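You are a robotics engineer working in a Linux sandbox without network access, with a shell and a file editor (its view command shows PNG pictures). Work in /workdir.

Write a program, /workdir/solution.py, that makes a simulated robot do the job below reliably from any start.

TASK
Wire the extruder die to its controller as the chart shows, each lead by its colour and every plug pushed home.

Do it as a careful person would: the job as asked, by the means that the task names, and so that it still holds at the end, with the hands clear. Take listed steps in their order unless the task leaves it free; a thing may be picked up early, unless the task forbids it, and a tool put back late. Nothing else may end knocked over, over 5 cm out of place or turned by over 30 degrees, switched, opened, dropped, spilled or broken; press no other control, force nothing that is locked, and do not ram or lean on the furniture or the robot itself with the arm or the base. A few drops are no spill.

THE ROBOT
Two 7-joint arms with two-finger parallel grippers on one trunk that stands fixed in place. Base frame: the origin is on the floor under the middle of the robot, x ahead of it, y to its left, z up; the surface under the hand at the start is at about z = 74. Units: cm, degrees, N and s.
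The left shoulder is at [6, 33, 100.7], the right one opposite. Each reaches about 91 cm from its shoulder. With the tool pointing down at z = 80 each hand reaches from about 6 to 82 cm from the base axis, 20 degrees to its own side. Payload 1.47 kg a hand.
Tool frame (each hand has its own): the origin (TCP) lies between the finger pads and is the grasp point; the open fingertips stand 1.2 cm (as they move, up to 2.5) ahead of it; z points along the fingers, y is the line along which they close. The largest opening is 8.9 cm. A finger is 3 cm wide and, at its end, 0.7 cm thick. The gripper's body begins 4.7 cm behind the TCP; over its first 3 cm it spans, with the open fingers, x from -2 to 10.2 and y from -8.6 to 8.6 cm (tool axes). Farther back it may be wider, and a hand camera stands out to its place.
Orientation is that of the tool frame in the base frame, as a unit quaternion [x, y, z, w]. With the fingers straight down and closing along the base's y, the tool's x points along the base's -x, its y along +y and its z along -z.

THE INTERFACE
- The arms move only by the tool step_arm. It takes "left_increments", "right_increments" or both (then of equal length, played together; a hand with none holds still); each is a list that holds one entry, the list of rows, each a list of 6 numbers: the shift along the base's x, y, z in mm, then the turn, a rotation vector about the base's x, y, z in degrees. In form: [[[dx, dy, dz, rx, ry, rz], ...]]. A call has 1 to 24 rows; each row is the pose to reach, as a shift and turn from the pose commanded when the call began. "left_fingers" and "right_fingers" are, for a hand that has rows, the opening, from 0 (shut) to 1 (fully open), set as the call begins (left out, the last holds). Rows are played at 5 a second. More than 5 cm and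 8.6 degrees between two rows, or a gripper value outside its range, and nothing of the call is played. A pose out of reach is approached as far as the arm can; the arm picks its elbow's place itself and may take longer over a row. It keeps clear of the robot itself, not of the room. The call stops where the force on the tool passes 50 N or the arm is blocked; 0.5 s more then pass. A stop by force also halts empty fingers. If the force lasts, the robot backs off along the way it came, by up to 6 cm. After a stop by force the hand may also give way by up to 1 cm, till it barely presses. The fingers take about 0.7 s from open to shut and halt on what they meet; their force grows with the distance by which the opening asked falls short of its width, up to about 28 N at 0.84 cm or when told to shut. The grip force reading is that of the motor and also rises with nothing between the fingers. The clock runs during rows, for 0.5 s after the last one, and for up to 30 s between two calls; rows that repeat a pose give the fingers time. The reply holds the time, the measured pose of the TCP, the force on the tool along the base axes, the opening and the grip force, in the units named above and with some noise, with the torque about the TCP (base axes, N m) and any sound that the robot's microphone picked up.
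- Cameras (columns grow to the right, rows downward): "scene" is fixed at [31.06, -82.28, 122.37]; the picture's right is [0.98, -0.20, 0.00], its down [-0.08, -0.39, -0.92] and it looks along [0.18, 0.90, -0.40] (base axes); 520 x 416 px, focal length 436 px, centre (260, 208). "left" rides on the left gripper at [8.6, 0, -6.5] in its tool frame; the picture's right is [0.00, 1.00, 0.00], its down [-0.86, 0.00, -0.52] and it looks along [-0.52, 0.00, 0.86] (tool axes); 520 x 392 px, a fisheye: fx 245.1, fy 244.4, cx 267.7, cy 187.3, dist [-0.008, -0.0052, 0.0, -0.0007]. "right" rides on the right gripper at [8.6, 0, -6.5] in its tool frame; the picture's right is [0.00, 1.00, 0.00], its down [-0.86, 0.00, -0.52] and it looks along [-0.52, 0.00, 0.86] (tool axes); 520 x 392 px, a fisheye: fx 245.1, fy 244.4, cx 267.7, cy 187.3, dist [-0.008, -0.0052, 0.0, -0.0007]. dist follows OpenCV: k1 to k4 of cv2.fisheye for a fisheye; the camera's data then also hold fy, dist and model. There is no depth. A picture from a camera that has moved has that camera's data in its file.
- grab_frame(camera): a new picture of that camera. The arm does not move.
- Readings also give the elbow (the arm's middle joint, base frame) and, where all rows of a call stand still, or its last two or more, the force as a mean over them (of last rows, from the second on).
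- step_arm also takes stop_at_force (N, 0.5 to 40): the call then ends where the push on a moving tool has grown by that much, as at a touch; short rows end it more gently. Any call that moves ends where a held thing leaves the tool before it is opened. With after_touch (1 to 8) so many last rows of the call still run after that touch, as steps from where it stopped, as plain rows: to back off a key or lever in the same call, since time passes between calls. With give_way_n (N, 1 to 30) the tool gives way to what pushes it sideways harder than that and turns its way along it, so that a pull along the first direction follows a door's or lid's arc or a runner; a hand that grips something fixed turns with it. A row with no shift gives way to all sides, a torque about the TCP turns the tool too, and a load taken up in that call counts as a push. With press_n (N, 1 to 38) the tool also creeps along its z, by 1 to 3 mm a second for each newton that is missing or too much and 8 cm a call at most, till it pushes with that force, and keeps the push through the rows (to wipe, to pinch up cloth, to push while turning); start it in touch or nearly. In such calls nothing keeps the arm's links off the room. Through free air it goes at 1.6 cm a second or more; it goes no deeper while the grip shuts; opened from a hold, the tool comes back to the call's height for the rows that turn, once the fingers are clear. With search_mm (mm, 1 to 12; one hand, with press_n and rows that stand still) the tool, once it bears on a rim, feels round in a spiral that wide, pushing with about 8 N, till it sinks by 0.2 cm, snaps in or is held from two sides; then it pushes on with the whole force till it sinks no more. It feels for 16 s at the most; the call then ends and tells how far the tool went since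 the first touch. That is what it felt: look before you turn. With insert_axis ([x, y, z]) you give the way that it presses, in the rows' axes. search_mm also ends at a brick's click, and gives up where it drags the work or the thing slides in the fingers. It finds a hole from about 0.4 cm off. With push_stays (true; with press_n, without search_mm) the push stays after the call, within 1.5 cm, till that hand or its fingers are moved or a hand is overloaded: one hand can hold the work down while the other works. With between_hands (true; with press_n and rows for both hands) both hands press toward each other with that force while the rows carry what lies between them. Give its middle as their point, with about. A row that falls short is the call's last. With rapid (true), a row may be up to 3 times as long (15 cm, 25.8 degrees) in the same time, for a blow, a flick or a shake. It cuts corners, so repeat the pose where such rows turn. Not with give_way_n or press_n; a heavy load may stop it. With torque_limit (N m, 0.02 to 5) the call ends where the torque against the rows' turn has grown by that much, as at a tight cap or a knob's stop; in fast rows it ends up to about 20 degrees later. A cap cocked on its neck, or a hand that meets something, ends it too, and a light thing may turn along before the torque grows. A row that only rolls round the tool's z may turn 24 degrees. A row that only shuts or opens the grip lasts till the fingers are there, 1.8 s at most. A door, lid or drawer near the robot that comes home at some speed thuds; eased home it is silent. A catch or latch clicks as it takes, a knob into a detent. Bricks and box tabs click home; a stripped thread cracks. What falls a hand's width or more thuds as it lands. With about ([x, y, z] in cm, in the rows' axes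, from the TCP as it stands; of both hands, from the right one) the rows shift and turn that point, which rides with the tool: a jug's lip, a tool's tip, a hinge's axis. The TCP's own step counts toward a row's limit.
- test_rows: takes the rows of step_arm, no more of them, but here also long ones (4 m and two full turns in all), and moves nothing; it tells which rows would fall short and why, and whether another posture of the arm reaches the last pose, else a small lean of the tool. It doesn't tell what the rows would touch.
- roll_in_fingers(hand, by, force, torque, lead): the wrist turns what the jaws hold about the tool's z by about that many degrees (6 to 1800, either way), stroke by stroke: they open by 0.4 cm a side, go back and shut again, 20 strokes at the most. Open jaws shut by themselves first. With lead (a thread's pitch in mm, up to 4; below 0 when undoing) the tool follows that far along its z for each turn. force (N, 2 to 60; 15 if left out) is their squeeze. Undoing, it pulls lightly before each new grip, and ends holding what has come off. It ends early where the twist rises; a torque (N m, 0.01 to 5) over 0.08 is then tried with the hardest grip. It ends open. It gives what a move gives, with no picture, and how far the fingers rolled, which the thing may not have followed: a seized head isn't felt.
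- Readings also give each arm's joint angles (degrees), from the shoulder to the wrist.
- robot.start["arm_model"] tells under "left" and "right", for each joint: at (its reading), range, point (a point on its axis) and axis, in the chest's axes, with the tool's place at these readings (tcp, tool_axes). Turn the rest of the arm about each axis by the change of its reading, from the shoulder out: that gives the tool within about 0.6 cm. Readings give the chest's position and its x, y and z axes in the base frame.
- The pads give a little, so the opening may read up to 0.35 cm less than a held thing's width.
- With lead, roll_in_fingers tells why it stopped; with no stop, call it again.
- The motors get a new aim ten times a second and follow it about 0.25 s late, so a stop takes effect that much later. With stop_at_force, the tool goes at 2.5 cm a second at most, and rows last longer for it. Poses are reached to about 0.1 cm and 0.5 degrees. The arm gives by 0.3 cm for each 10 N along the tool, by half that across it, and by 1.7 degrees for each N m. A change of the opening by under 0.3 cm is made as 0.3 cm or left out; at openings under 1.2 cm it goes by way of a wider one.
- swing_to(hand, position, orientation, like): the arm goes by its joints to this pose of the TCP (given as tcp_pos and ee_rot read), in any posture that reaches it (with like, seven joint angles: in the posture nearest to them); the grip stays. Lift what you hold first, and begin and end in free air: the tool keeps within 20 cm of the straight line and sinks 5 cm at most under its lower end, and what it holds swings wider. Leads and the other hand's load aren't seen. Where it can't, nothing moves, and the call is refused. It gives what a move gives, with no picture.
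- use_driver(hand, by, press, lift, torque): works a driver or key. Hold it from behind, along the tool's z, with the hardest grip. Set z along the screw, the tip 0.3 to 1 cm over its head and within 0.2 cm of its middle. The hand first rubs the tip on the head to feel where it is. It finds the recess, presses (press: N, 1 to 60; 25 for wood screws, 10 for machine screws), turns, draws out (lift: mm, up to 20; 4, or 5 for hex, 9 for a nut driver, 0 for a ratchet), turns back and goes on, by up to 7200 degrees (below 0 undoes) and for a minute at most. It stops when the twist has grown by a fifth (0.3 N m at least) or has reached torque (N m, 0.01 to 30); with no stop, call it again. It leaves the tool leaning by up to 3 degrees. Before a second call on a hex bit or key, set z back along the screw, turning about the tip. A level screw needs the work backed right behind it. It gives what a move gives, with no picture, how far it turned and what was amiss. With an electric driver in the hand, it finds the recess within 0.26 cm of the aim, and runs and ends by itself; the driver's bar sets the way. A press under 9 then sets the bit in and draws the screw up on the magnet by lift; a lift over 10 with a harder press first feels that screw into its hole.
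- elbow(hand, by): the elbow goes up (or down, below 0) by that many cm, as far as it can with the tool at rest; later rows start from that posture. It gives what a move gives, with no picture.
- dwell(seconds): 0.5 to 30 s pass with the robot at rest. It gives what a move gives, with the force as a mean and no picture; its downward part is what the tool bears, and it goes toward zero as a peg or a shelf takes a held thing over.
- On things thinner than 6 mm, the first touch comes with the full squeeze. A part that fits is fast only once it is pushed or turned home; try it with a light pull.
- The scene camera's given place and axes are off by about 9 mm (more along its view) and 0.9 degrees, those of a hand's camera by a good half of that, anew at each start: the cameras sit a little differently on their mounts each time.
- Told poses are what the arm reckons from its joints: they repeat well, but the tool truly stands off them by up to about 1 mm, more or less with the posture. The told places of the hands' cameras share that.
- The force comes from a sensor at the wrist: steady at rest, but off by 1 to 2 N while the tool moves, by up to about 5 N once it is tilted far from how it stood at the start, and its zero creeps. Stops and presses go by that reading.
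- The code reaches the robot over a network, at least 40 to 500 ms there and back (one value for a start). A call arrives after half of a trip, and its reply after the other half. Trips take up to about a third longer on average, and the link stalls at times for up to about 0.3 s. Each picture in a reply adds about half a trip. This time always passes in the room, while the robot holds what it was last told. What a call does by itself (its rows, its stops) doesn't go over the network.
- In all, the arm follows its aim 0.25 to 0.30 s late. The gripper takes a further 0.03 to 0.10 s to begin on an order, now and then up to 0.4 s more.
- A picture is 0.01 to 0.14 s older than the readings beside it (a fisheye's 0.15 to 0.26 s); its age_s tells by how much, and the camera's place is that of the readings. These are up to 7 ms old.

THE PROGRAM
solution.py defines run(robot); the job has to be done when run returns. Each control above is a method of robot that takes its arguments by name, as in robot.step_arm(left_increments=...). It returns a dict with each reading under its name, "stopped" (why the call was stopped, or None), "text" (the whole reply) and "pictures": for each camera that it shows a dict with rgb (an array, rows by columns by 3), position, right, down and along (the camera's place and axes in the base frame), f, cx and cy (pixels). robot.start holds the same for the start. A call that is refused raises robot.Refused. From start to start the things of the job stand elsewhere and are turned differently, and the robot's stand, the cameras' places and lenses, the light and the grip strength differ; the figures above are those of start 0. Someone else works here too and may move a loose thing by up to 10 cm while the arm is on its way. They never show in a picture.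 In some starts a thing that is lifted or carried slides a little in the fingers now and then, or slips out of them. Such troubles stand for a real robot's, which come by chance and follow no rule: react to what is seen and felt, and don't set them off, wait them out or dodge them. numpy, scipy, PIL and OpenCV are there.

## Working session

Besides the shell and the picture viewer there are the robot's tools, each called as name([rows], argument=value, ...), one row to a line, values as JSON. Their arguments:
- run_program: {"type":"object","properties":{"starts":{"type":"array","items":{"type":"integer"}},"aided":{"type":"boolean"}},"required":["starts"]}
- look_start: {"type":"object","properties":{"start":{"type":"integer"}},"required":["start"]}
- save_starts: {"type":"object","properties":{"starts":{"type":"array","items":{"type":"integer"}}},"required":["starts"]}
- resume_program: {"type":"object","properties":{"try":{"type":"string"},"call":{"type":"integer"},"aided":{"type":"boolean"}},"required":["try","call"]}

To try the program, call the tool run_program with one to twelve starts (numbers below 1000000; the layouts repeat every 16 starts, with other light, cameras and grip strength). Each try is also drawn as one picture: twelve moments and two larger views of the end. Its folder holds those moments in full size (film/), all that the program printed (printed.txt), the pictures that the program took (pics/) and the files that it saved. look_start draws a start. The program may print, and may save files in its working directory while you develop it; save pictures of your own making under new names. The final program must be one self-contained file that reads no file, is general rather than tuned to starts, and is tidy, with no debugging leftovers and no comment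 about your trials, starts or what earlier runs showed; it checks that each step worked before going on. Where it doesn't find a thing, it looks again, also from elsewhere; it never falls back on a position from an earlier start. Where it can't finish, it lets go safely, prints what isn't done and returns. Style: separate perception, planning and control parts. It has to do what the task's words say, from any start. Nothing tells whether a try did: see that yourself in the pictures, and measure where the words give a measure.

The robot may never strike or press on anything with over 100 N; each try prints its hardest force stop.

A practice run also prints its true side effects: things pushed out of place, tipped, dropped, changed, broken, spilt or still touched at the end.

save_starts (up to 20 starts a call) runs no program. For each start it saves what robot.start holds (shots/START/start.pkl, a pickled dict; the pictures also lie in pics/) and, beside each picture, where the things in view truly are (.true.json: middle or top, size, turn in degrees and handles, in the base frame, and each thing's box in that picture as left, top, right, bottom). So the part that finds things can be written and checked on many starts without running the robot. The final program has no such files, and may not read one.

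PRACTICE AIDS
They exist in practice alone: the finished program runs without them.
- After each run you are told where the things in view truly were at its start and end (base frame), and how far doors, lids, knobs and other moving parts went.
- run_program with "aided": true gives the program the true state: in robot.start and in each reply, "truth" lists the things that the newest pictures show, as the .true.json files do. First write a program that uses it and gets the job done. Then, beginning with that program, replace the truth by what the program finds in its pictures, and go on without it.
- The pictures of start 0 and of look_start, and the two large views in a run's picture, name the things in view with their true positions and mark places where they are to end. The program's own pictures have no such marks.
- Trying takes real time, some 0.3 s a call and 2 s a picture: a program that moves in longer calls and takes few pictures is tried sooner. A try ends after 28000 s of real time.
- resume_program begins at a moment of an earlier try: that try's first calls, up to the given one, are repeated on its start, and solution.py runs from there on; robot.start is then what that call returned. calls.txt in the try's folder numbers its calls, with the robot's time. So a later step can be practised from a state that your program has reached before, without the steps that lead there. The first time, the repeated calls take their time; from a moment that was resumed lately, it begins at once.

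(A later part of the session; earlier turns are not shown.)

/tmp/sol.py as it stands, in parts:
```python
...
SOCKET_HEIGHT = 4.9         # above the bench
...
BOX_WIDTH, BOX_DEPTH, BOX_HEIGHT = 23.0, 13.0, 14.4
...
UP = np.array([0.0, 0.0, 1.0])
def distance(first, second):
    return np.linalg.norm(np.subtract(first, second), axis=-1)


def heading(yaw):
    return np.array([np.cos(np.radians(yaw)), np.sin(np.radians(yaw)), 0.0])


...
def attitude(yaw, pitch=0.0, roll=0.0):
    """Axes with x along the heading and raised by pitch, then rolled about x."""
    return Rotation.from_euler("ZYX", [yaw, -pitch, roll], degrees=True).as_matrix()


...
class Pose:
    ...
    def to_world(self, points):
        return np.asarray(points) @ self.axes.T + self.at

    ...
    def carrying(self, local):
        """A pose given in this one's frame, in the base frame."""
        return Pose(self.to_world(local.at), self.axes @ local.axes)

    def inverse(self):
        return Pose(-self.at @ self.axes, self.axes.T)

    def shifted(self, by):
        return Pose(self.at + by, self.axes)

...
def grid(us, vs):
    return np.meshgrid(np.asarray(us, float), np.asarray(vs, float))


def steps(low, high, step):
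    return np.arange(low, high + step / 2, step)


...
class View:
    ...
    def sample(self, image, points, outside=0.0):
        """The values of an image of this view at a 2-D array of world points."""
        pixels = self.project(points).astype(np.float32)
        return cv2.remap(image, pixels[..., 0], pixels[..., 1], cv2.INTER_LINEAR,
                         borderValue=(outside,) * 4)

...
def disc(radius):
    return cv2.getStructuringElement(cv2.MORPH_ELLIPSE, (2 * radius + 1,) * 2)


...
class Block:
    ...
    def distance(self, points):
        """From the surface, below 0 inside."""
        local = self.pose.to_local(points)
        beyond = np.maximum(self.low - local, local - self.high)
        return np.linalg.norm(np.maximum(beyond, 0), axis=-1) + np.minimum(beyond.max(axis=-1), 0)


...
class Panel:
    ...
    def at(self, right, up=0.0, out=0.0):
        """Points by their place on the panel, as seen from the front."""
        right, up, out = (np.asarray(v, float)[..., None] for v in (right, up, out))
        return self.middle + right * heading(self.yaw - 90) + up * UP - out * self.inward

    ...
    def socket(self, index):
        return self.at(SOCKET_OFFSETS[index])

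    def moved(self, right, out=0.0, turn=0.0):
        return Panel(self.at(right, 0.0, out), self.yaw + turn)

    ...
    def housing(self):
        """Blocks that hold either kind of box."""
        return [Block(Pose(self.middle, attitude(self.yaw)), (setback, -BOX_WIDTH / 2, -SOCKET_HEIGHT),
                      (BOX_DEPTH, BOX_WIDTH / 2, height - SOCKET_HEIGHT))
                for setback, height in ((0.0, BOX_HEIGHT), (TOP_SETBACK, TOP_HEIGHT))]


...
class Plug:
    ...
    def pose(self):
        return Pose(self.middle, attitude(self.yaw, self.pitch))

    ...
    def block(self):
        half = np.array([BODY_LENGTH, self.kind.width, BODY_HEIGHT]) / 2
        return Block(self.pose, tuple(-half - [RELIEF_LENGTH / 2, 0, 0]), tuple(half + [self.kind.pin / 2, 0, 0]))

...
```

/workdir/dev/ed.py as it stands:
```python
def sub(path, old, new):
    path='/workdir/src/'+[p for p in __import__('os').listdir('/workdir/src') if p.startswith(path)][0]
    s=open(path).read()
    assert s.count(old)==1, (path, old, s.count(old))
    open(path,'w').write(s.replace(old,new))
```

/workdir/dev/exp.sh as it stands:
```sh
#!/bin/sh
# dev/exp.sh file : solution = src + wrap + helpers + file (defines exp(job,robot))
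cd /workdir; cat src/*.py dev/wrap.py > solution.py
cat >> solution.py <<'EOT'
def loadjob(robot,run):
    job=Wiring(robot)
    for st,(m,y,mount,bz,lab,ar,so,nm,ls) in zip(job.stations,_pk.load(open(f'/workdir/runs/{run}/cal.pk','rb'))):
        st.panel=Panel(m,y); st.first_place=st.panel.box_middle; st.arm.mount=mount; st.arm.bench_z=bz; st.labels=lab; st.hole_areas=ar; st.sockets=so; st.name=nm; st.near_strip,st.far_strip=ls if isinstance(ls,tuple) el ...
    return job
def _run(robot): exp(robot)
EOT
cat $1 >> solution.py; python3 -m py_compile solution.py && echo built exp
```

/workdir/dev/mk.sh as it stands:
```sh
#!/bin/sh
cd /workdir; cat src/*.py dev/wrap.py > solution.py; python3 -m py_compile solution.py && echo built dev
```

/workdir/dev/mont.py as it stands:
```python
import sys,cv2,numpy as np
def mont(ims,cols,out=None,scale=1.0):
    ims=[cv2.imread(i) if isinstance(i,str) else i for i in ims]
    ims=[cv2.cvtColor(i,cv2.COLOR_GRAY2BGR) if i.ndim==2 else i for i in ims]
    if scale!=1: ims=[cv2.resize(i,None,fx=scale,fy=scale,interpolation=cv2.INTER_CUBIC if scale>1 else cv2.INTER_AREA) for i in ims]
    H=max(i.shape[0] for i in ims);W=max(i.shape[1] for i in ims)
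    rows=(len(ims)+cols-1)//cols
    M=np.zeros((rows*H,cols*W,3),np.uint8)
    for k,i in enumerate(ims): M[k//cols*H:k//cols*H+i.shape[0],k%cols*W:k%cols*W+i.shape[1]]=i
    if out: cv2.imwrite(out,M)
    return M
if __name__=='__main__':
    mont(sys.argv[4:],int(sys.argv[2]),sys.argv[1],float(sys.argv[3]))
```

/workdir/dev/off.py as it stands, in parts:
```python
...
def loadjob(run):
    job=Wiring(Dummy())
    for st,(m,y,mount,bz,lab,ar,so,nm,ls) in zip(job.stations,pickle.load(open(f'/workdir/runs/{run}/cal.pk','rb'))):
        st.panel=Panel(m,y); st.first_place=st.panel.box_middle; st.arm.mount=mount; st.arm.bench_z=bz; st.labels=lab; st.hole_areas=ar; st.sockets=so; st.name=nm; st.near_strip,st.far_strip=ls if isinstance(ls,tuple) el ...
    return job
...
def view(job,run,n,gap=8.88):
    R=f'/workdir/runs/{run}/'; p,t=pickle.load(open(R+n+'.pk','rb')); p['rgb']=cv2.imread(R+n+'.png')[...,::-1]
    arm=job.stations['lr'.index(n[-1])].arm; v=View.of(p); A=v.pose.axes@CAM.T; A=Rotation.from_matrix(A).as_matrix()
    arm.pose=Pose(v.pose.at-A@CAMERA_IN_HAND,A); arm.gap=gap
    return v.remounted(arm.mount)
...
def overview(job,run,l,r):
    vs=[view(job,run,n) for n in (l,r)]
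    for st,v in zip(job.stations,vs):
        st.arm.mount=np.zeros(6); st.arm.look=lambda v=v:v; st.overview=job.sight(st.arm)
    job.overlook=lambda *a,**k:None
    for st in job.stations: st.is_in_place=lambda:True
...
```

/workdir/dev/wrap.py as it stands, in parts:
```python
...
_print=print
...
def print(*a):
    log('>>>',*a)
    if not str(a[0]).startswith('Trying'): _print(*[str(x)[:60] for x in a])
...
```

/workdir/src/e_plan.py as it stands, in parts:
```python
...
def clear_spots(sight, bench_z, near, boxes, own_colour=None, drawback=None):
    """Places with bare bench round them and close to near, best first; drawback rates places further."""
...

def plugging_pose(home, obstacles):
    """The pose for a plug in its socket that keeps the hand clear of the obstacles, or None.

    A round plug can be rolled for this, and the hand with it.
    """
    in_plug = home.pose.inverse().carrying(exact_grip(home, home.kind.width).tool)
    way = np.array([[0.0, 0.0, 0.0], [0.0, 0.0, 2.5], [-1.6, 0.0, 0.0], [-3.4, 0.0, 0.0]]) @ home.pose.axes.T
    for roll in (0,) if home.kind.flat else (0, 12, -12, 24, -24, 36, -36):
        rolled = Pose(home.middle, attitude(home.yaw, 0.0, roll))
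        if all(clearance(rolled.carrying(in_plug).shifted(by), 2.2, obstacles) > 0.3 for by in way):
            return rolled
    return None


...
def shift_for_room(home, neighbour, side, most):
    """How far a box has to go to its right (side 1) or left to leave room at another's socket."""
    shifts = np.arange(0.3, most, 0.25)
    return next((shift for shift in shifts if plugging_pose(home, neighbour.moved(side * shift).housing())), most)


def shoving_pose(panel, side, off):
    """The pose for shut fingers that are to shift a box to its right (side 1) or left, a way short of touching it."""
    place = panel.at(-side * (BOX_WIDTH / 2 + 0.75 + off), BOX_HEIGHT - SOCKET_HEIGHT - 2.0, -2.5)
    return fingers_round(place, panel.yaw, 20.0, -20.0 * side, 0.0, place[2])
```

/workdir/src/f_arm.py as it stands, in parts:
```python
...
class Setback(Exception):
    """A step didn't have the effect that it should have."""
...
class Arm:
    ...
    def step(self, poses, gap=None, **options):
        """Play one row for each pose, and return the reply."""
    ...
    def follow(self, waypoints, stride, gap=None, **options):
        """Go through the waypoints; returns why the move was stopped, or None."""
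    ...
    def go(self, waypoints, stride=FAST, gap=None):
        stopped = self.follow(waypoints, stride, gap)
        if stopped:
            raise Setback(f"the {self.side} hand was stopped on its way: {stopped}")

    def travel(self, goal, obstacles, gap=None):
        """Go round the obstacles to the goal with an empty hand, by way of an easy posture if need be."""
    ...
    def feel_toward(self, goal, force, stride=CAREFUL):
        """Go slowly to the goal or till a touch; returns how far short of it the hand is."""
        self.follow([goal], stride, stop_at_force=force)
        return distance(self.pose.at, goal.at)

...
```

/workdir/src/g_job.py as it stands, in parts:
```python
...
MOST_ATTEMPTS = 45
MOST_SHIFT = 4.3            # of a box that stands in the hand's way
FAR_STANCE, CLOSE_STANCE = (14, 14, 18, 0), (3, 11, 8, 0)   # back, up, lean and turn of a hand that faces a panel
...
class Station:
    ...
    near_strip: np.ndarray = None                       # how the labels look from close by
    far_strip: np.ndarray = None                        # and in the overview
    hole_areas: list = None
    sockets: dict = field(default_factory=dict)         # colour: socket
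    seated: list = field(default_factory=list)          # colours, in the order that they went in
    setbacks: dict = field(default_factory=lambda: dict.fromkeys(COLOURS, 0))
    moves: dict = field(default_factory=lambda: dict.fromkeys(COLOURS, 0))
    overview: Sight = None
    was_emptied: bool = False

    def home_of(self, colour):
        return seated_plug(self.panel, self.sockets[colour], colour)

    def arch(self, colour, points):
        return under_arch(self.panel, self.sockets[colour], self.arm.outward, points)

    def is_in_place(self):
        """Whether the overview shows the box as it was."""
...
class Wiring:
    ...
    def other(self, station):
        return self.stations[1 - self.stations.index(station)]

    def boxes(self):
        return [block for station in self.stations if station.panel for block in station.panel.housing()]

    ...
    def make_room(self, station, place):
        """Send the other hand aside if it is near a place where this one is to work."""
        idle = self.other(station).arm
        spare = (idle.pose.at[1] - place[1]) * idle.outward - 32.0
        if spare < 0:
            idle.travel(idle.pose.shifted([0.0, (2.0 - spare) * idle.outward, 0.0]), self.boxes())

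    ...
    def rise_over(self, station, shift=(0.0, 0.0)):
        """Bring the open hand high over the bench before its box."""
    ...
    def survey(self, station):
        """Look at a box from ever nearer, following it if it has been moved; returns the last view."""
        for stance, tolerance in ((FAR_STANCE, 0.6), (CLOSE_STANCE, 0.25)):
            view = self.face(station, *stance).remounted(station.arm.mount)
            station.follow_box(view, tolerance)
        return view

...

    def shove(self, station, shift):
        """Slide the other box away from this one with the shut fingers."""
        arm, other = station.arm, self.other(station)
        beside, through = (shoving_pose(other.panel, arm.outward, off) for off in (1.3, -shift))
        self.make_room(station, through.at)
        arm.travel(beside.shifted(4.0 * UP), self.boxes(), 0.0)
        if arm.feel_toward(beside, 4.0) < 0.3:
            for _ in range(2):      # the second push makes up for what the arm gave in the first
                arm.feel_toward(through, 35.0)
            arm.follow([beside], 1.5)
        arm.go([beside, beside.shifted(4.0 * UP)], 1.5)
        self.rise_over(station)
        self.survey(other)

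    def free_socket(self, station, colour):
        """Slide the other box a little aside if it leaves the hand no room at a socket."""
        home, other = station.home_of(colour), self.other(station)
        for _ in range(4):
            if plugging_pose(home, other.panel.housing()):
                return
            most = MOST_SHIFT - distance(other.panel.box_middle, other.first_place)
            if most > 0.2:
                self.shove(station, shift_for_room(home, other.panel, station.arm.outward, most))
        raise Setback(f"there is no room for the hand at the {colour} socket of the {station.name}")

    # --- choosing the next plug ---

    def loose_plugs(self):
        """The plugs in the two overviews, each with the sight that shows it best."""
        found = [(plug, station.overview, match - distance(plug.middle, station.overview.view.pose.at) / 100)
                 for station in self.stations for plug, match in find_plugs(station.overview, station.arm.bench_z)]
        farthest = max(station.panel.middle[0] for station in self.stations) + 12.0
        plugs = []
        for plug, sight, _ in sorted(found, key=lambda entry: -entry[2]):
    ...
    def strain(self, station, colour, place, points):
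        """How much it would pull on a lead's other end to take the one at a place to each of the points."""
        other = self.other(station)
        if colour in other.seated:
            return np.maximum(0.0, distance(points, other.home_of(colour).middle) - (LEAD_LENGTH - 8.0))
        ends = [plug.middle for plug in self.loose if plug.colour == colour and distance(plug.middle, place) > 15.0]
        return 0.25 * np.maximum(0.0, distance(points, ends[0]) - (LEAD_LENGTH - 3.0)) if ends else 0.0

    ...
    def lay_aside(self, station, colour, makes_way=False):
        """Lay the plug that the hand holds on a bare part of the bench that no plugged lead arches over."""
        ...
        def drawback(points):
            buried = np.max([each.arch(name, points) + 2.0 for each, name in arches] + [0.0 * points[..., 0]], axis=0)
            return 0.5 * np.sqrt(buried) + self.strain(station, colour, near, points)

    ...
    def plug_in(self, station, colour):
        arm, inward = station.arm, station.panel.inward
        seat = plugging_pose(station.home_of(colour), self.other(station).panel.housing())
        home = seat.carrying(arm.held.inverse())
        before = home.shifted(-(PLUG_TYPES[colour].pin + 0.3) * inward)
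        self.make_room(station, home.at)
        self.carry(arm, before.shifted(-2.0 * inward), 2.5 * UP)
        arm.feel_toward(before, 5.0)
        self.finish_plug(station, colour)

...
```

resume_program(try="022_start125", call=212)

```text
start 125: the program ran to its end; ended at 461 s after 6 calls; force stops 0; side effects: none; picture: runs/026_start125/film.png
truly, at the start (base frame, cm): yellow lead middle [38.8, 8.4, 74.2]; yellow plug middle [36.7, 34.6, 74.6], turned 5.0 degrees; yellow plug middle [40.9, -17.9, 74.6], turned -175.0 degrees; red lead middle [51.3, -0.3, 74.4]; red plug middle [46.7, 25.2, 74.6], turned 13.0 degrees; red plug middle [57.9, -25.3, 74.6], turned -158.0 degrees; blue lead middle [56.2, 20.1, 74.3]; blue plug middle [55.2, 46.1, 74.6], turned 3.0 degrees; blue plug middle [57.5, -5.9, 75.0], turned -175.0 degrees; green lead middle [51.9, 2.4, 74.2]; green plug middle [53.3, 28.7, 74.6], turned -3.0 degrees; green plug middle [49.7, -23.7, 74.6], turned 178.0 degrees; black lead middle [57.1, 0.3, 74.2]; black plug middle [60.4, 26.0, 74.6], turned -7.0 degrees; black plug middle [53.6, -25.2, 74.6], turned -180.0 degrees
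truly, at the end (base frame, cm): yellow lead middle [39.5, 8.4, 74.2]; yellow plug middle [36.7, 34.6, 74.6], turned 6.0 degrees; yellow plug middle [40.9, -17.9, 74.6], turned -175.0 degrees; red lead middle [54.5, 17.5, 76.6]; red plug middle [65.0, 35.7, 78.9], turned -96.0 degrees; red plug middle [65.0, 0.3, 79.0], turned -101.0 degrees; blue lead middle [53.0, 6.2, 75.8]; blue plug middle [63.1, 19.8, 78.9], turned -97.0 degrees; blue plug middle [62.6, -11.4, 78.8], turned -101.0 degrees; green lead middle [47.6, 5.3, 74.7]; green plug middle [34.1, 26.4, 74.6], turned 48.0 degrees; green plug middle [50.0, -19.9, 74.6], turned 173.0 degrees; black lead middle [43.1, 7.0, 74.3]; black plug middle [26.4, 13.6, 64.2], turned 125.0 degrees; black plug middle [54.2, -11.7, 74.6], turned 173.0 degrees; heater controller middle [72.0, -5.1, 81.2], turned -101.0 degrees
True
```

```bash
cd /workdir; cat runs/026_start125/log.txt | cut -c1-220; cat dev/t_shove2.py; grep -n -A14 'NEXT\|CHART' runs/022_start133/log.txt | sed -n 1,75p | cut -c1-170
```

```text
  1 t449 r n3 pres=9 sear=5 [63.25  0.68 81.4 ] y-11 l12.8 F-1,0,0 g 1.33 J-6,60,60,82,-67,66,-103 the right tool went since the first touc it sank and bears again, or is held from
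  2 t451 r n9  [63.28  0.7  81.42] y-11 l12.4 F-8,-2,2 g 1.33 J-6,60,60,82,-66,66,-103
  3 t454 r n9  [63.25  0.69 81.25] y-11 l15.4 F-6,0,0 g 1.33 J-6,58,59,85,-69,64,-100
  4 t457 r n10  [63.63  0.59 80.98] y-11 l19.7 F1,3,-3 g 1.33 J-6,57,57,87,-73,60,-97 heard: snap
--- PUSH controller red True off [-0.09  0.04 -0.12] turn [-0.55 -5.76  0.64]
  5 t459 r n4 fing=0.26 [63.63  0.59 80.98] y-11 l19.8 F0,0,0 g 2.29 J-6,57,57,87,-73,60,-97
  6 t461 r n7  [60.54  1.09 89.51] y-11 l19.8 F0,1,-0 g 2.29 J-10,47,63,92,-65,65,-98
END real 32 s, clock 461, calls 6, pics 0
from off import *
job=loadjob('017_start101'); L,R=job.stations
print(L.panel,R.panel)
home=L.home_of('blue')
print('corner in die socket frame', home.pose.to_local(R.panel.at(-11.5)), home.pose.to_local(R.panel.at(-11.5,0,-13)))
in_plug = home.pose.inverse().carrying(exact_grip(home, home.kind.width).tool)
def clr(panel,lean=None):
    way = np.array([[0.0, 0.0, 0.0], [0.0, 0.0, 2.5], [-1.6, 0.0, 0.0], [-3.4, 0.0, 0.0]]) @ home.pose.axes.T
    t=home.pose.carrying(in_plug)
    if lean is not None:
        t=fingers_round(home.middle-0.5*heading(home.yaw),home.yaw,lean,0,1.6,home.middle[2]-0.48)
    return [round(clearance(t.shifted(by),2.2,panel.housing()[:1]),2) for by in way],[round(clearance(t.shifted(by),2.2,panel.housing()[1:]),2) for by in way]
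for lean in (None,14,22,30): print(lean,clr(R.panel,lean))
for right,out,turn in [(3,0,0),(4,0,0),(3,0,3),(3,0,6),(3,0,10),(3,0,-6),(3,-2,0),(2,-3,0),(0,-4,0),(0,-4,-10),(0,-4,-20),(1,-3,-20),(2,-2,-20),(2,0,-25),(2,0,25)]:
    c=R.panel.at(0,0,-6.5); c2=c+right*heading(R.panel.yaw-90)-out*R.panel.inward
    p=Panel(c2-6.5*heading(R.panel.yaw+turn),R.panel.yaw+turn)
    print((right,out,turn),clr(p),'gap to die',min(b.distance(p.housing()[0].surface(0.5)).min() for b in L.panel.housing()).round(2))
65:--- CHART [('die', {'red': 0, 'black': 2, 'green': 1, 'yellow': 3, 'blue': 4}), ('controller', {'red': 1, 'black': 0, 'green': 3, 'yellow': 2, 'blue': 4})]
66- 57 t81 r n9  [ 59.21 -36.14 113.99] y-0 l45.9 F-0,0,-0 g 8.84 J76,-50,-58,123,-68,51,-139
67- 58 t84 l n9 fing=0 [62.73  3.05 93.27] y-2 l19.0 F-1,0,0 g 0.0 J145,-48,-106,105,-58,42,-118
68- 59 t87 l n15 stop=4 [62.75  3.03 89.28] y-1 l18.5 F-1,1,0 g 0.0 J147,-50,-110,106,-62,38,-115
69- 60 t90 l n18 stop=35 [62.78  1.53 89.27] y-1 l18.6 F-1,0,0 g 0.0 J150,-51,-111,104,-63,39,-114 the force on the tool changed by as much
70- 61 t93 l n13 stop=35 [62.82  0.64 89.3 ] y-1 l18.6 F-1,0,-0 g 0.0 J152,-51,-111,103,-63,39,-113 the force on the tool changed by as much
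71- 62 t94 l n3  [62.59  2.97 89.36] y-2 l18.8 F-1,0,0 g 0.0 J146,-51,-109,106,-63,38,-115
72- 63 t96 l n5  [62.7   3.05 93.27] y-1 l18.7 F-1,0,0 g 0.0 J145,-49,-104,104,-59,42,-117
73- 64 t98 l n8 fing=1 [ 52.87  21.3  107.05] y-0 l-12.6 F0,0,0 g 8.89 J135,-40,-91,81,-32,106,-141
74- 65 t101 r n10 fing=1 [ 46.66 -11.08  92.91] y-1 l17.9 F-0,-0,-0 g 8.84 J105,-23,-70,135,-46,48,-114
75- 66 PIC v066r
76-    track 0.99 [ 0.37 -1.47  0.  ] 1.1
77- 67 t102 r n4 fing=1 [ 57.09 -12.96  89.94] y-0 l8.3 F-0,-0,-0 g 8.84 J142,-32,-112,111,-41,55,-130
78- 68 PIC v068r
79-    track 0.99 [0.01 0.06 0.  ] -0.1
```

```bash
cd /workdir; cat > dev/x_shove.py <<'EOT'
def exp(robot):
    job=loadjob(robot,'022_start133'); st,other=job.stations; arm=st.arm
    way=heading(other.panel.yaw-90); start=arm.pose
    arm.feel_toward(arm.pose.shifted(2.5*way),3.0,0.1)
    _print('touch',(arm.pose.at-start.at)@way,arm.force)
    for k in range(11):
        r=arm.step([arm.pose.shifted(d*way) for d in (0.1,0.2,0.3,0.4,0.4)])
        _print(k,(arm.pose.at-start.at).round(2),arm.force,r['stopped'])
        if r['stopped']: break
    arm.follow([start],1.0); arm.go([start.shifted(4*UP)],1.5); job.rise_over(st); job.survey(other)
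    _print(other.panel, distance(other.panel.box_middle,other.first_place), plugging_pose(st.home_of('blue'),other.panel.housing()) is not None)
EOT
sh dev/exp.sh dev/x_shove.py
```

```text
built exp
```

resume_program(try="022_start133", call=59)

```text
start 133: the program ran to its end; ended at 120 s after 19 calls; force stops 0; side effects: none; picture: runs/027_start133/film.png
truly, at the start (base frame, cm): yellow lead middle [34.3, -0.1, 74.2]; yellow plug middle [37.8, 26.0, 74.6], turned -8.0 degrees; yellow plug middle [30.7, -26.2, 74.6], turned 172.0 degrees; red lead middle [41.8, -5.2, 74.2]; red plug middle [43.8, 20.8, 74.6], turned -4.0 degrees; red plug middle [39.9, -31.2, 74.6], turned 176.0 degrees; blue lead middle [48.7, 1.3, 74.4]; blue plug middle [46.6, 26.9, 74.6], turned 2.0 degrees; blue plug middle [50.8, -24.3, 74.6], turned -178.0 degrees; green lead middle [49.5, -4.8, 74.3]; green plug middle [51.5, 20.6, 74.6], turned -9.0 degrees; green plug middle [45.7, -29.8, 74.6], turned 168.0 degrees; black lead middle [53.9, -5.7, 74.2]; black plug middle [54.8, 20.3, 74.6], turned -2.0 degrees; black plug middle [53.1, -31.8, 74.6], turned 178.0 degrees; extruder die middle [68.0, 14.5, 85.7], turned -69.0 degrees
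truly, at the end (base frame, cm): yellow lead middle [34.3, -0.1, 74.2]; yellow plug middle [37.8, 26.0, 74.6], turned -8.0 degrees; yellow plug middle [30.7, -26.2, 74.6], turned 172.0 degrees; red lead middle [41.8, -5.2, 74.2]; red plug middle [43.8, 20.8, 74.6], turned -4.0 degrees; red plug middle [39.9, -31.2, 74.6], turned 176.0 degrees; blue lead middle [48.7, 1.3, 74.4]; blue plug middle [46.6, 26.9, 74.6], turned 2.0 degrees; blue plug middle [50.8, -24.3, 74.6], turned -178.0 degrees; green lead middle [49.5, -4.8, 74.3]; green plug middle [51.5, 20.6, 74.6], turned -9.0 degrees; green plug middle [45.7, -29.8, 74.6], turned 168.0 degrees; black lead middle [53.9, -5.7, 74.2]; black plug middle [54.8, 20.3, 74.6], turned -2.0 degrees; black plug middle [53.1, -31.8, 74.6], turned 178.0 degrees; heater controller middle [67.8, -14.3, 81.2], turned -89.0 degrees
touch 1.309247149521624 [-0.8  1.1  0.5]
0 [ 0.05 -1.32  0.02] [-4.8  7.8  2.1] None
1 [ 0.05 -1.33  0.02] [-7.  13.5  4. ] None
2 [ 0.04 -1.34  0.  ] [-10.3  20.6   5.6] None
3 [ 0.18 -1.49 -0.03] [-10.1  23.9   5.1] None
4 [ 0.2  -2.13 -0.06] [-7.3 20.   3.9] None
5 [ 0.2  -2.14 -0.05] [-10.   25.9   5.6] None
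6 [ 0.29 -2.73 -0.12] [-6.4 21.3  3.4] None
7 [ 0.28 -3.04 -0.1 ] [-6.8 22.9  3.8] None
8 [ 0.19 -3.45 -0.11] [-7.3 22.4  4. ] None
9 [ 0.18 -3.86 -0.11] [-9.1 23.7  4.1] None
10 [ 0.22 -4.1  -0.13] [-8.6 24.6  3.9] None
Panel(middle=array([ 61.3 , -14.4 ,  78.92]), yaw=np.float64(1.6400422599610884)) 2.612385197749228 False
```

```bash
cd /workdir; cat > /tmp/e2.py <<'EOT'
from ed import sub
old=open('/workdir/src/g_job.py').read()
a=old.index('    def shove('); b=old.index('    # --- choosing the next plug')
new='''    def shove(self, station, shift):
        """Slide the other box away from this one with the shut fingers, unless it stands fast."""
        arm, other = station.arm, self.other(station)
        beside, way = shoving_pose(other.panel, arm.outward), heading(other.panel.yaw - 90 * arm.outward)
        other.shoves += 1
        self.make_room(station, beside.at + shift * way)
        arm.travel(beside.shifted(4.0 * UP), self.boxes(), 0.0)
        if arm.feel_toward(beside, 4.0) < 0.3 and arm.feel_toward(beside.shifted(2.5 * way), 3.0, 0.1) > 0.1:
            touched = arm.pose.at
            for _ in range(30):
                stopped = arm.follow([arm.pose.shifted(0.3 * way)], 0.1)
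                if stopped or (arm.pose.at - touched) @ way > shift or np.linalg.norm(arm.force) > 36.0:
                    break
        arm.follow([beside], 1.0)
        arm.go([beside, beside.shifted(4.0 * UP)], 1.5)
        self.rise_over(station)
        self.survey(other)

    def free_socket(self, station, colour):
        """Slide the other box a little aside if it leaves the hand no room at a socket."""
        home, other = station.home_of(colour), self.other(station)
        while other.shoves < 4 and plugging_pose(home, other.panel.housing(), 0.25) is None:
            most = MOST_SHIFT - distance(other.panel.box_middle, other.first_place)
            if most < 0.2:
                return
            self.shove(station, shift_for_room(home, other.panel, station.arm.outward, most))

'''
open('/workdir/src/g_job.py','w').write(old[:a]+new+old[b:])
sub('g','''    was_emptied: bool = False
''','''    shoves: int = 0
    was_emptied: bool = False
''')
sub('g','''        seat = plugging_pose(station.home_of(colour), self.other(station).panel.housing())
''','''        seats = (plugging_pose(station.home_of(colour), self.other(station).panel.housing(), margin) for margin in (0.3, 0.0))
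        seat = next(filter(None, seats), None)
        if seat is None:
            raise Setback(f"there is no room for the hand at the {colour} socket of the {station.name}")
''')
sub('e','''def plugging_pose(home, obstacles):''','''def plugging_pose(home, obstacles, margin):''')
sub('e','''2.2, obstacles) > 0.3 for by in way)''','''2.2, obstacles) > margin for by in way)''')
sub('e','''    shifts = np.arange(0.3, most, 0.25)
    return next((shift for shift in shifts if plugging_pose(home, neighbour.moved(side * shift).housing())), most)''','''    shifts = np.arange(0.2, most, 0.2)
    return next((shift for shift in shifts if plugging_pose(home, neighbour.moved(side * shift).housing(), 0.3)), most)''')
sub('e','''def shoving_pose(panel, side, off):
    """The pose for shut fingers that are to shift a box to its right (side 1) or left, a way short of touching it."""
    place = panel.at(-side * (BOX_WIDTH / 2 + 0.75 + off), BOX_HEIGHT - SOCKET_HEIGHT - 2.0, -2.5)''','''def shoving_pose(panel, side):
    """The pose for shut fingers that are to shift a box to its right (side 1) or left, a little short of touching it."""
    place = panel.at(-side * (BOX_WIDTH / 2 + 2.05), BOX_HEIGHT - SOCKET_HEIGHT - 2.0, -2.5)''')
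sub('g','MOST_SHIFT = 4.3  ','MOST_SHIFT = 4.1  ')
EOT
PYTHONPATH=dev python3 /tmp/e2.py; cat dev/off.py; ls runs/022_start125/*.png | tr '\n' ' ' | sed 's/runs\/022_start125\///g'; sh dev/sum.sh 022_start125 | sed 's/ [0-9]*:swing//g' | head -30
```

```text
from lib import *
class Dummy:
    start=pickle.load(open('/workdir/shots/0/start.pkl','rb'))
def loadjob(run):
    job=Wiring(Dummy())
    for st,(m,y,mount,bz,lab,ar,so,nm,ls) in zip(job.stations,pickle.load(open(f'/workdir/runs/{run}/cal.pk','rb'))):
        st.panel=Panel(m,y); st.first_place=st.panel.box_middle; st.arm.mount=mount; st.arm.bench_z=bz; st.labels=lab; st.hole_areas=ar; st.sockets=so; st.name=nm; st.near_strip,st.far_strip=ls if isinstance(ls,tuple) else (ls,ls)
    return job
CAM=np.array([[0,1,0],[-0.857,0,-0.515],[-0.515,0,0.857]]).T
def view(job,run,n,gap=8.88):
    R=f'/workdir/runs/{run}/'; p,t=pickle.load(open(R+n+'.pk','rb')); p['rgb']=cv2.imread(R+n+'.png')[...,::-1]
    arm=job.stations['lr'.index(n[-1])].arm; v=View.of(p); A=v.pose.axes@CAM.T; A=Rotation.from_matrix(A).as_matrix()
    arm.pose=Pose(v.pose.at-A@CAMERA_IN_HAND,A); arm.gap=gap
    return v.remounted(arm.mount)
def P(p): return f'{p.colour} {p.middle} y{p.yaw:.0f}'
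def G(g): return g and f'{g.kind} gap{g.gap:.1f} c{g.cost:.2f} y{wrap(tool_yaw(g.tool)):.0f} roll{np.degrees(np.arcsin(g.tool.axes[2,1])):.0f} {g.place}'
def overview(job,run,l,r):
    vs=[view(job,run,n) for n in (l,r)]
    for st,v in zip(job.stations,vs):
        st.arm.mount=np.zeros(6); st.arm.look=lambda v=v:v; st.overview=job.sight(st.arm)
    job.overlook=lambda *a,**k:None
    for st in job.stations: st.is_in_place=lambda:True
if __name__=='__main__':
    job=loadjob(sys.argv[1])
    for k,st in enumerate(job.stations): st.seated=[c for c in sys.argv[4+k].split(',') if c] if len(sys.argv)>4 else []
    overview(job,*sys.argv[1:4]); t=time.time()
    for c in job.wanted_plugs(): print(c.station.name,P(c.plug),G(c.grip))
    print('%.1fs'%(time.time()-t)); c=job.next_choice(); print('->',c.station.name,P(c.plug),G(c.grip),c.makes_way)
film.png v002l.png v004r.png v006l.png v014l.png v016l.png v018l.png v020l.png v022l.png v024l.png v026l.png v029r.png v037r.png v039r.png v041r.png v043r.png v045r.png v047r.png v050r.png v053r.png v056l.png v059r.png v061l.png v073l.png v074r.png v076l.png v088l.png v089r.png v091r.png v102l.png v105r.png v107r.png v119l.png v122r.png v124r.png v138l.png v141r.png v143l.png v154l.png v155r.png v157l.png v166l.png v167r.png v169l.png v180l.png v181r.png v184l.png v186l.png v189r.png v191r.png v202l.png v205r.png v207r.png v228r.png v230r.png v232l.png v235r.png v238r.png v251l.png v254r.png v257r.png v271l.png v274r.png v277r.png v291l.png v294r.png v296r.png v307l.png v310r.png v312r.png v323l.png v326r.png v328r.png v343l.png v346r.png v348l.png v361l.png v362r.png v365r.png v367l.png v370r.png v372l.png v384l.png v385r.png v387r.png v397l.png v400r.png v402l.png v413l.png v414r.png v416l.png v418r.png v420l.png v422r.png v424l.png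 v431l.png v433r.png v435l.png v445l.png v455l.png v465l.png v475l.png v477l.png v480r.png v482r.png v484l.png v487r.png v489r.png v502r.png v504r.png v505l.png v508r.png v510l.png v521l.png v522r.png v525l.png v538l.png v541r.png v544l.png v546l.png v549r.png v551l.png v562l.png v563r.png v566l.png v568l.png v571r.png v574l.png ## 022_start125
28:swing
59 d bla 60,26 y83 WAY body(c1.49 r-16) lay33,19
74 d gre 53,28 y86 WAY body(c2.00 r0) lay43,23
89 c blu 52,-5 y-84 body(c2.63 r0) lay57,-1
105 c blu 57,-1 y-83 body(c2.59 r0) lay54,0
122 c blu 54,-0 y-85 OK 
141 d blu 54,35 y84 OK 
155 d gre 42,25 y73 WAY lay35,24
167 d red 47,25 y97 OK 
181 d bla 51,4 y105 <184 the black plug isn't where it was seen.>
189 c red 55,-10 y-71 body(c2.29 r0) lay37,2
205 c red 36,2 y-85 FAIL -1.15,-0.04,0.21 <218 the red plug didn't go into the controller.> lay49,24
235 c bla 49,15 y-13 WAY body(c1.35 r0) lay36,8
254 c red 45,14 y-9 (nosink) OK -0.55,0.03,0.49
274 c bla 50,11 y-26 body(c2.88 r0) lay37,5 287:heard: thud, thud, t
294 c gre 50,-20 y-98 body(c1.39 r0) lay50,-20
310 c gre 50,-20 y-97 body(c1.98 r0) lay50,-20
326 c gre 50,-20 y-91 OK 
346 d gre 36,26 y151 body(c2.41 r0) lay34,25
362 c bla 50,7 y-34 <365 the black plug isn't where it was seen.>
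370 d gre 34,27 y122 OK 
385 c yel 41,-18 y-86 OK 
400 d yel 37,35 y88 OK  439:heard: pop lay48,36 449:heard: pop lay40,29 459:heard: pop lay58,40 469:heard: pop lay38,9 <473 ANEW> [blu -0.03] [gre -0.05] [red None] [yel -0.08]
487 c red 61,4 y-34 (nosink) FAIL -0.57,0.03,0.46 <496 the red plug didn't go into the controller.> lay48,-8
508 d red 57,37 y64 OK 
522 d blu 39,14 y-91 WAY body(c1.50 r0) lay36,14 <536 the left hand was stopped with the plug: stopped in row 5 (left hand): the held thing left t>
541 d bla 48,6 y128 <544 the black plug isn't where it was seen.>
549 d yel 48,36 y71 OK 
563 d bla 48,6 y123 <566 the black plug isn't where it was seen.>
```

```bash
cd /workdir/dev; cat lib.py | head; cat > t_edge.py <<'EOT'
from off import *
out=[]
for run,l,r in (('022_start125','v056l','v059r'),('022_start125','v251l','v254r')):
    job=loadjob(run); overview(job,run,l,r)
    for st in job.stations:
        s=st.overview; x,y=grid(steps(15,80,0.2)[::-1],steps(-55,65,0.2)[::-1]); P3=np.stack([x.T,y.T,np.full_like(x.T,74)],-1)
        im=s.view.sample(s.view.rgb,P3); b=s.view.sample(s.bench.astype(np.float32),P3); o=s.view.sample(s.open,P3)
        im[...,0]+=60*(1-b); im[...,2]+=60*(1-o); out.append(np.clip(im,0,255))
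cv2.imwrite('/tmp/m.png',np.vstack([np.hstack(out[:2]),np.hstack(out[2:])])[...,::-1])
EOT
python3 t_edge.py
```

```text
import sys,glob,pickle,json,time,os
sys.path.insert(0,'/workdir/dev')
from mont import mont
SRC=''.join(open(f).read() for f in sorted(glob.glob('/workdir/src/*.py')))
open('/tmp/sol.py','w').write(SRC); sys.path.insert(0,'/tmp')
from sol import *
import sol
np.set_printoptions(precision=2,suppress=True,linewidth=200)
def V(path): return View.of(pickle.load(open(path,'rb'))[0])
def bgr(a): return np.clip(a,0,255).astype(np.uint8)[...,::-1].copy()[ WARN:0@0.848] global loadsave.cpp:1063 imwrite_ Unsupported depth image for selected encoder is fallbacked to CV_8U.
```

View /tmp/m.png

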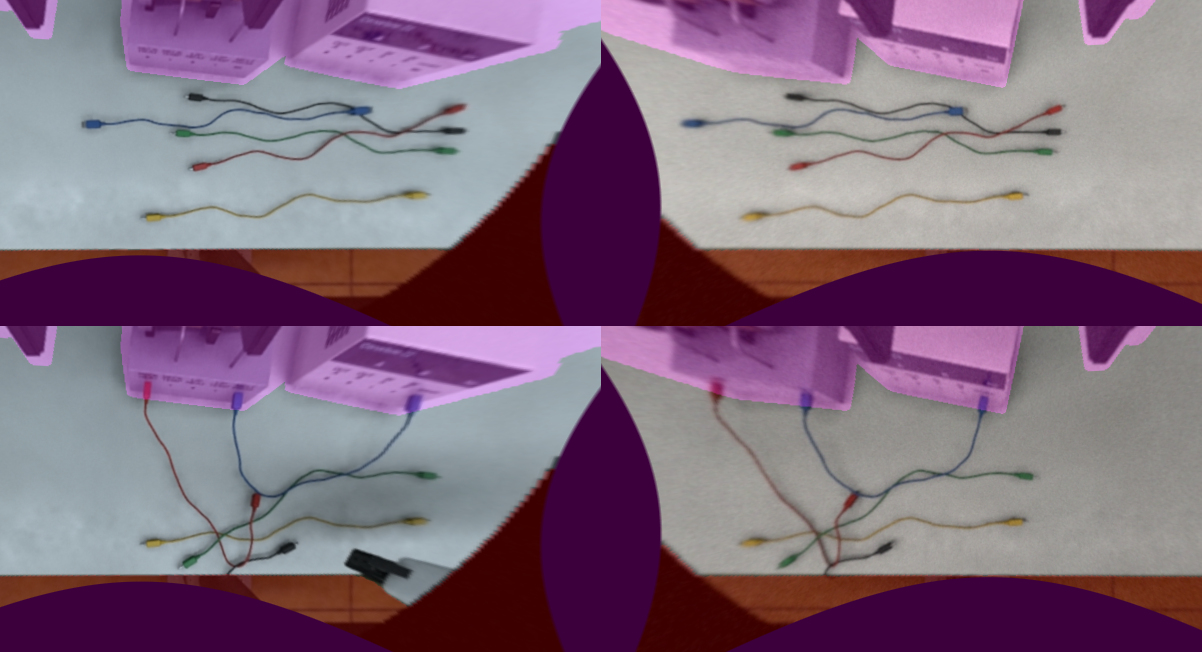

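```bash
cd /workdir; cat > /tmp/e3.py <<'EOT'
from ed import sub
sub('e','''    room = cv2.distanceTransform(free.astype(np.uint8), cv2.DIST_L2, 5) * cell
    off_boxes = np.min([block.distance(points) for block in boxes], axis=0)
    merit = np.minimum(room, 3.6) - 0.07 * distance(points, near) - np.maximum(0.0, 9.0 - off_boxes)
''','''    bench = cv2.morphologyEx(sight.view.sample(sight.bench, points), cv2.MORPH_CLOSE, disc(12)) > 0.5
    room, off_edge = (cv2.distanceTransform(part.astype(np.uint8), cv2.DIST_L2, 5) * cell for part in (free, bench))
    off_boxes = np.min([block.distance(points) for block in boxes], axis=0)
    merit = (np.minimum(room, 3.6) - 0.07 * distance(points, near)
             - np.maximum(0.0, 9.0 - off_boxes) - 0.45 * np.maximum(0.0, 9.0 - off_edge))
''')
sub('g','''            return 0.5 * np.sqrt(buried) + self.strain(station, colour, near, points)
''','''            astray = np.maximum(0.0, -self.own_side(station, points))
            return 0.5 * np.sqrt(buried) + 0.15 * astray + self.strain(station, colour, near, points)
''')
sub('g','''        halfway = np.mean([each.panel.middle[1] for each in self.stations])
        if ends and (ends[0][0].pose.to_world([25.0, 0.0, 0.0])[1] - halfway) * outward > 0:
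''','''        if ends and self.own_side(station, ends[0][0].pose.to_world([25.0, 0.0, 0.0])) > 0:
''')
sub('g','''    def sight(self, arm):''','''    def own_side(self, station, points):
        """How far points lie on this box's side of the line between the two."""
        halfway = np.mean([each.panel.middle[1] for each in self.stations])
        return (points[..., 1] - halfway) * station.arm.outward

    def sight(self, arm):''')
EOT
PYTHONPATH=dev python3 /tmp/e3.py; cd dev; cat > t_lay.py <<'EOT'
from off import *
import re
def spots(run,l,r,side,colour,near,way,seated=((),())):
    job=loadjob(run)
    for st,s in zip(job.stations,seated): st.seated=list(s)
    overview(job,run,l,r); job.loose=[p for p,_ in job.loose_plugs()]
    st=job.stations[side]; arm=st.arm; near=np.array([*near,74.6]); arm.held=arm.pose.inverse().carrying(Pose(near,attitude(90*arm.outward)))
    class Done(Exception): pass
    def cs(*a):
        s=clear_spots(*a); print(run,colour,near[:2],[tuple(np.round(p[:2]).astype(int).tolist()) for p in s[:5]]); raise Done
    sol.clear_spots=cs
    try: job.lay_aside(st,colour,way)
    except Done: pass
R='022_start125'
spots(R,'v056l','v059r',0,'black',(60,26),True)
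spots(R,'v073l','v074r',0,'green',(53,28),True)
spots(R,'v088l','v089r',1,'blue',(52,-5),False)
spots(R,'v186l','v189r',1,'red',(55,-10),False,(('blue','red'),('blue',)))
spots(R,'v202l','v205r',1,'red',(60,1),False,(('blue','red'),('blue',)))
EOT
python3 t_lay.py
```

```text
022_start125 black [60. 26.] [(33, 19), (33, 17), (32, 14), (43, 22), (33, 12)]
022_start125 green [53. 28.] [(42, 25), (43, 22), (42, 20), (42, 18), (41, 15)]
022_start125 blue [52. -5.] [(56, -1), (55, 2), (45, -2), (53, 4), (57, 3)]
022_start125 red [ 55. -10.] [(47, -4), (39, 1), (41, -1), (45, -3), (47, -2)]
022_start125 red [60.  1.] [(34, 6), (32, 7), (54, -3), (57, 2), (54, 1)]
```

```bash
cd /workdir; cat > /tmp/e3.py <<'EOT'
from ed import sub
sub('e','''near[0] + steps(-28, 28, cell), near[1] + steps(-28, 28, cell))''','''near[0] + steps(-40, 40, cell), near[1] + steps(-40, 40, cell))''')
sub('e','''    if drawback:
        merit -= drawback(points)
''','''    merit[distance(points, near) > 30.0] = -np.inf
    if drawback:
        merit -= drawback(points)
''')
EOT
PYTHONPATH=dev python3 /tmp/e3.py; cd dev; python3 t_lay.py; cd ..; sh dev/mk.sh
```

```text
022_start125 black [60. 26.] [(43, 22), (42, 20), (41, 17), (41, 14), (44, 18)]
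022_start125 green [53. 28.] [(42, 25), (43, 22), (42, 20), (42, 18), (41, 15)]
022_start125 blue [52. -5.] [(56, -1), (55, 2), (45, -2), (53, 4), (57, 3)]
022_start125 red [ 55. -10.] [(47, -4), (39, 1), (41, -1), (45, -3), (47, -2)]
022_start125 red [60.  1.] [(54, -3), (57, 2), (54, 1), (56, -2), (57, 4)]
built dev
```

run_program(starts=[149,141])

```text
start 149: the program ran to its end; ended at 665 s after 303 calls; force stops 0; side effects: none; picture: runs/028_start149/film.png
truly, at the start (base frame, cm): yellow lead middle [34.3, -0.1, 74.2]; yellow plug middle [37.8, 26.0, 74.6], turned -8.0 degrees; yellow plug middle [30.7, -26.2, 74.6], turned 172.0 degrees; red lead middle [41.8, -5.2, 74.2]; red plug middle [43.7, 20.8, 74.6], turned -4.0 degrees; red plug middle [39.9, -31.2, 74.6], turned 176.0 degrees; blue lead middle [48.7, 1.3, 74.4]; blue plug middle [46.6, 26.9, 74.6], turned 2.0 degrees; blue plug middle [50.8, -24.3, 74.6], turned -178.0 degrees; green lead middle [49.5, -4.7, 74.3]; green plug middle [51.4, 20.6, 74.6], turned -9.0 degrees; green plug middle [45.7, -29.8, 74.6], turned 168.0 degrees; black lead middle [53.9, -5.7, 74.2]; black plug middle [54.8, 20.4, 74.6], turned -2.0 degrees; black plug middle [53.1, -31.8, 74.6], turned 178.0 degrees
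truly, at the end (base frame, cm): yellow lead middle [48.6, -4.3, 76.2]; yellow plug middle [62.3, 8.0, 78.9], turned -69.0 degrees; yellow plug middle [60.3, -15.8, 78.9], turned -86.0 degrees; red lead middle [47.3, 2.0, 76.2]; red plug middle [57.7, 19.1, 78.9], turned -68.0 degrees; red plug middle [59.8, -11.8, 78.9], turned -86.0 degrees; blue lead middle [50.4, -8.1, 76.2]; blue plug middle [63.5, 4.2, 78.8], turned -69.0 degrees; blue plug middle [60.5, -23.7, 78.9], turned -87.0 degrees; green lead middle [49.9, -3.8, 75.8]; green plug middle [59.3, 15.4, 78.9], turned -68.0 degrees; green plug middle [60.5, -19.7, 78.9], turned -87.0 degrees; black lead middle [50.8, -4.4, 75.9]; black plug middle [60.6, 11.6, 78.9], turned -69.0 degrees; black plug middle [59.6, -7.8, 78.9], turned -86.0 degrees; extruder die middle [68.0, 14.5, 85.7], turned -69.0 degrees

start 141: the program ran to its end; ended at 1316 s after 560 calls; force stops 0; side effects: none; picture: runs/028_start141/film.png
truly, at the start (base frame, cm): yellow lead middle [38.8, 8.4, 74.2]; yellow plug middle [36.7, 34.6, 74.6], turned 5.0 degrees; yellow plug middle [40.9, -17.9, 74.6], turned -175.0 degrees; red lead middle [51.3, -0.3, 74.4]; red plug middle [46.7, 25.2, 74.6], turned 13.0 degrees; red plug middle [57.9, -25.3, 74.6], turned -158.0 degrees; blue lead middle [56.2, 20.1, 74.3]; blue plug middle [55.2, 46.1, 74.6], turned 3.0 degrees; blue plug middle [57.5, -5.9, 75.0], turned -175.0 degrees; green lead middle [51.9, 2.4, 74.2]; green plug middle [53.3, 28.7, 74.6], turned -3.0 degrees; green plug middle [49.7, -23.7, 74.6], turned 178.0 degrees; black lead middle [57.1, 0.3, 74.2]; black plug middle [60.4, 26.0, 74.6], turned -7.0 degrees; black plug middle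 [53.6, -25.2, 74.6], turned -180.0 degrees; extruder die middle [71.9, 26.9, 85.7], turned -97.0 degrees
truly, at the end (base frame, cm): yellow lead middle [49.4, 14.8, 75.6]; yellow plug middle [48.9, 36.8, 74.6], turned -32.0 degrees; yellow plug middle [64.4, -3.6, 78.9], turned -102.0 degrees; red lead middle [49.6, 13.8, 75.8]; red plug middle [43.0, 33.3, 74.7], turned -39.0 degrees; red plug middle [65.0, 0.3, 78.9], turned -101.0 degrees; blue lead middle [49.2, 6.3, 75.4]; blue plug middle [37.8, 20.0, 75.0], turned -47.0 degrees; blue plug middle [62.6, -11.4, 78.9], turned -102.0 degrees; green lead middle [51.8, 12.7, 75.2]; green plug middle [53.5, 36.1, 74.6], turned -52.0 degrees; green plug middle [63.6, -7.5, 78.9], turned -102.0 degrees; black lead middle [50.8, 11.6, 75.3]; black plug middle [37.9, 27.8, 74.6], turned 0.0 degrees; black plug middle [65.8, 4.2, 78.9], turned -100.0 degrees; heater controller middle [72.0, -5.1, 81.2], turned -101.0 degrees
Not done: the red lead isn't plugged into the die on the lef
Not done: the black lead isn't plugged into the die on the l
Not done: the green lead isn't plugged into the die on the l
Not done: the yellow lead isn't plugged into the die on the 
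Not done: the blue lead isn't plugged into the die on the le
```

```bash
cd /workdir; cat > dev/s.sh <<'EOT'
#!/bin/sh
sh /workdir/dev/sum.sh "$@" | sed 's/ [0-9]*:swing//g; s/Not done[^>]*//g; s/ \[[a-z]* -\?0.[01][0-9]*\]//g' | tr '\n' '|' | sed 's/|##/\n##/g'; echo
EOT
sh dev/s.sh 028_start149 028_start141
```

```text
## 028_start149|7:swing TRACK0.88,0.65,-4.02,0.9 TRACK0.99,-0.02,-0.12,4.2|89 d gre 52,20 y81 OK |103 d bla 55,20 y88 hook(c3.10 r-36)|112 d bla 49,18 y108 body(c1.45 r-10) lay39,9|126 d bla 39,10 y126 (nosink) OK |141 c bla 53,-32 y-117 WAY body(c1.12 r0) lay52,-31|157 c blu 51,-24 y-88 OK |171 d blu 47,21 y92 OK -0.37,0.01,0.25|194 c gre 46,-30 y-98 OK |209 d red 44,21 y86 OK |223 c bla 52,-32 y-117 (nosink) OK |241 c red 40,-26 y-91 OK |256 d yel 38,25 y82 OK |272 c yel 31,-26 y-94 OK  [blu 0.5] (nosink) OK |END real 1328 s, clock 665, calls 303, pics 64
## 028_start141|28:swing|59 d bla 61,26 y84 WAY body(c1.49 r-16) lay43,23|73 c blu 56,-5 y-77 body(c1.41 r0) lay48,-2|89 c blu 47,-3 y-89 OK |104 d blu 55,35 y87 OK |117 d bla 43,24 y116 WAY lay43,22|130 d bla 43,22 y107 WAY lay43,22|142 d red 47,25 y103 WAY lay39,19|157 c gre 50,-23 y-92 OK |172 d gre 53,28 y84 OK |186 d bla 43,23 y106 <196 the left hand was stopped with the plug: it fell short.>|199 d bla 42,23 y103 <212 the left hand was stopped with the plug: it fell short.>|215 d red 41,20 y134 WAY lay39,17|230 d bla 42,23 y97 <240 the left hand was stopped with the plug: it fell short.>|243 c bla 55,-20 y-99 (nosink) OK |259 d bla 41,23 y97 <273 the left hand was stopped with the plug: it fell short.>|276 d red 40,19 y129 body(c3.20 r0) lay39,15|294 c yel 41,-18 y-86 OK |309 d yel 37,34 y83 OK |323 d red 38,17 y139 <335 the left hand was stopped with the plug: it fell short.>|340 c red 57,-14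 y-91 body(c1.42 r10) lay54,-16|355 c red 54,-16 y-90 OK |370 d red 34,17 y162 body(c2.92 r0) lay39,14|389 d red 36,14 y126 <395 the fingers closed to 1.77 cm at the red plug.>|402 d red 36,14 y130 <411 the fingers closed to 1.72 cm at the red plug.>|418 d red 36,14 y129 <427 the fingers closed to 1.72 cm at the red plug.>|434 d red 36,14 y130 body(c3.52 r0) lay41,27|452 d red 41,26 y67 OK |466 d bla 39,28 y141 <477 the left hand was stopped with the plug: it fell short.>|480 d bla 39,28 y125 <495 the left hand was stopped with the plug: it fell short.> 523:heard: pop lay57,39 533:heard: pop lay48,36 543:heard: pop lay53,35 553:heard: pop lay39,18 <557 ANEW> <560 > <560 > <560 > <560 > <560 >|END real 2522 s, clock 1315, calls 560, pics 119|
```

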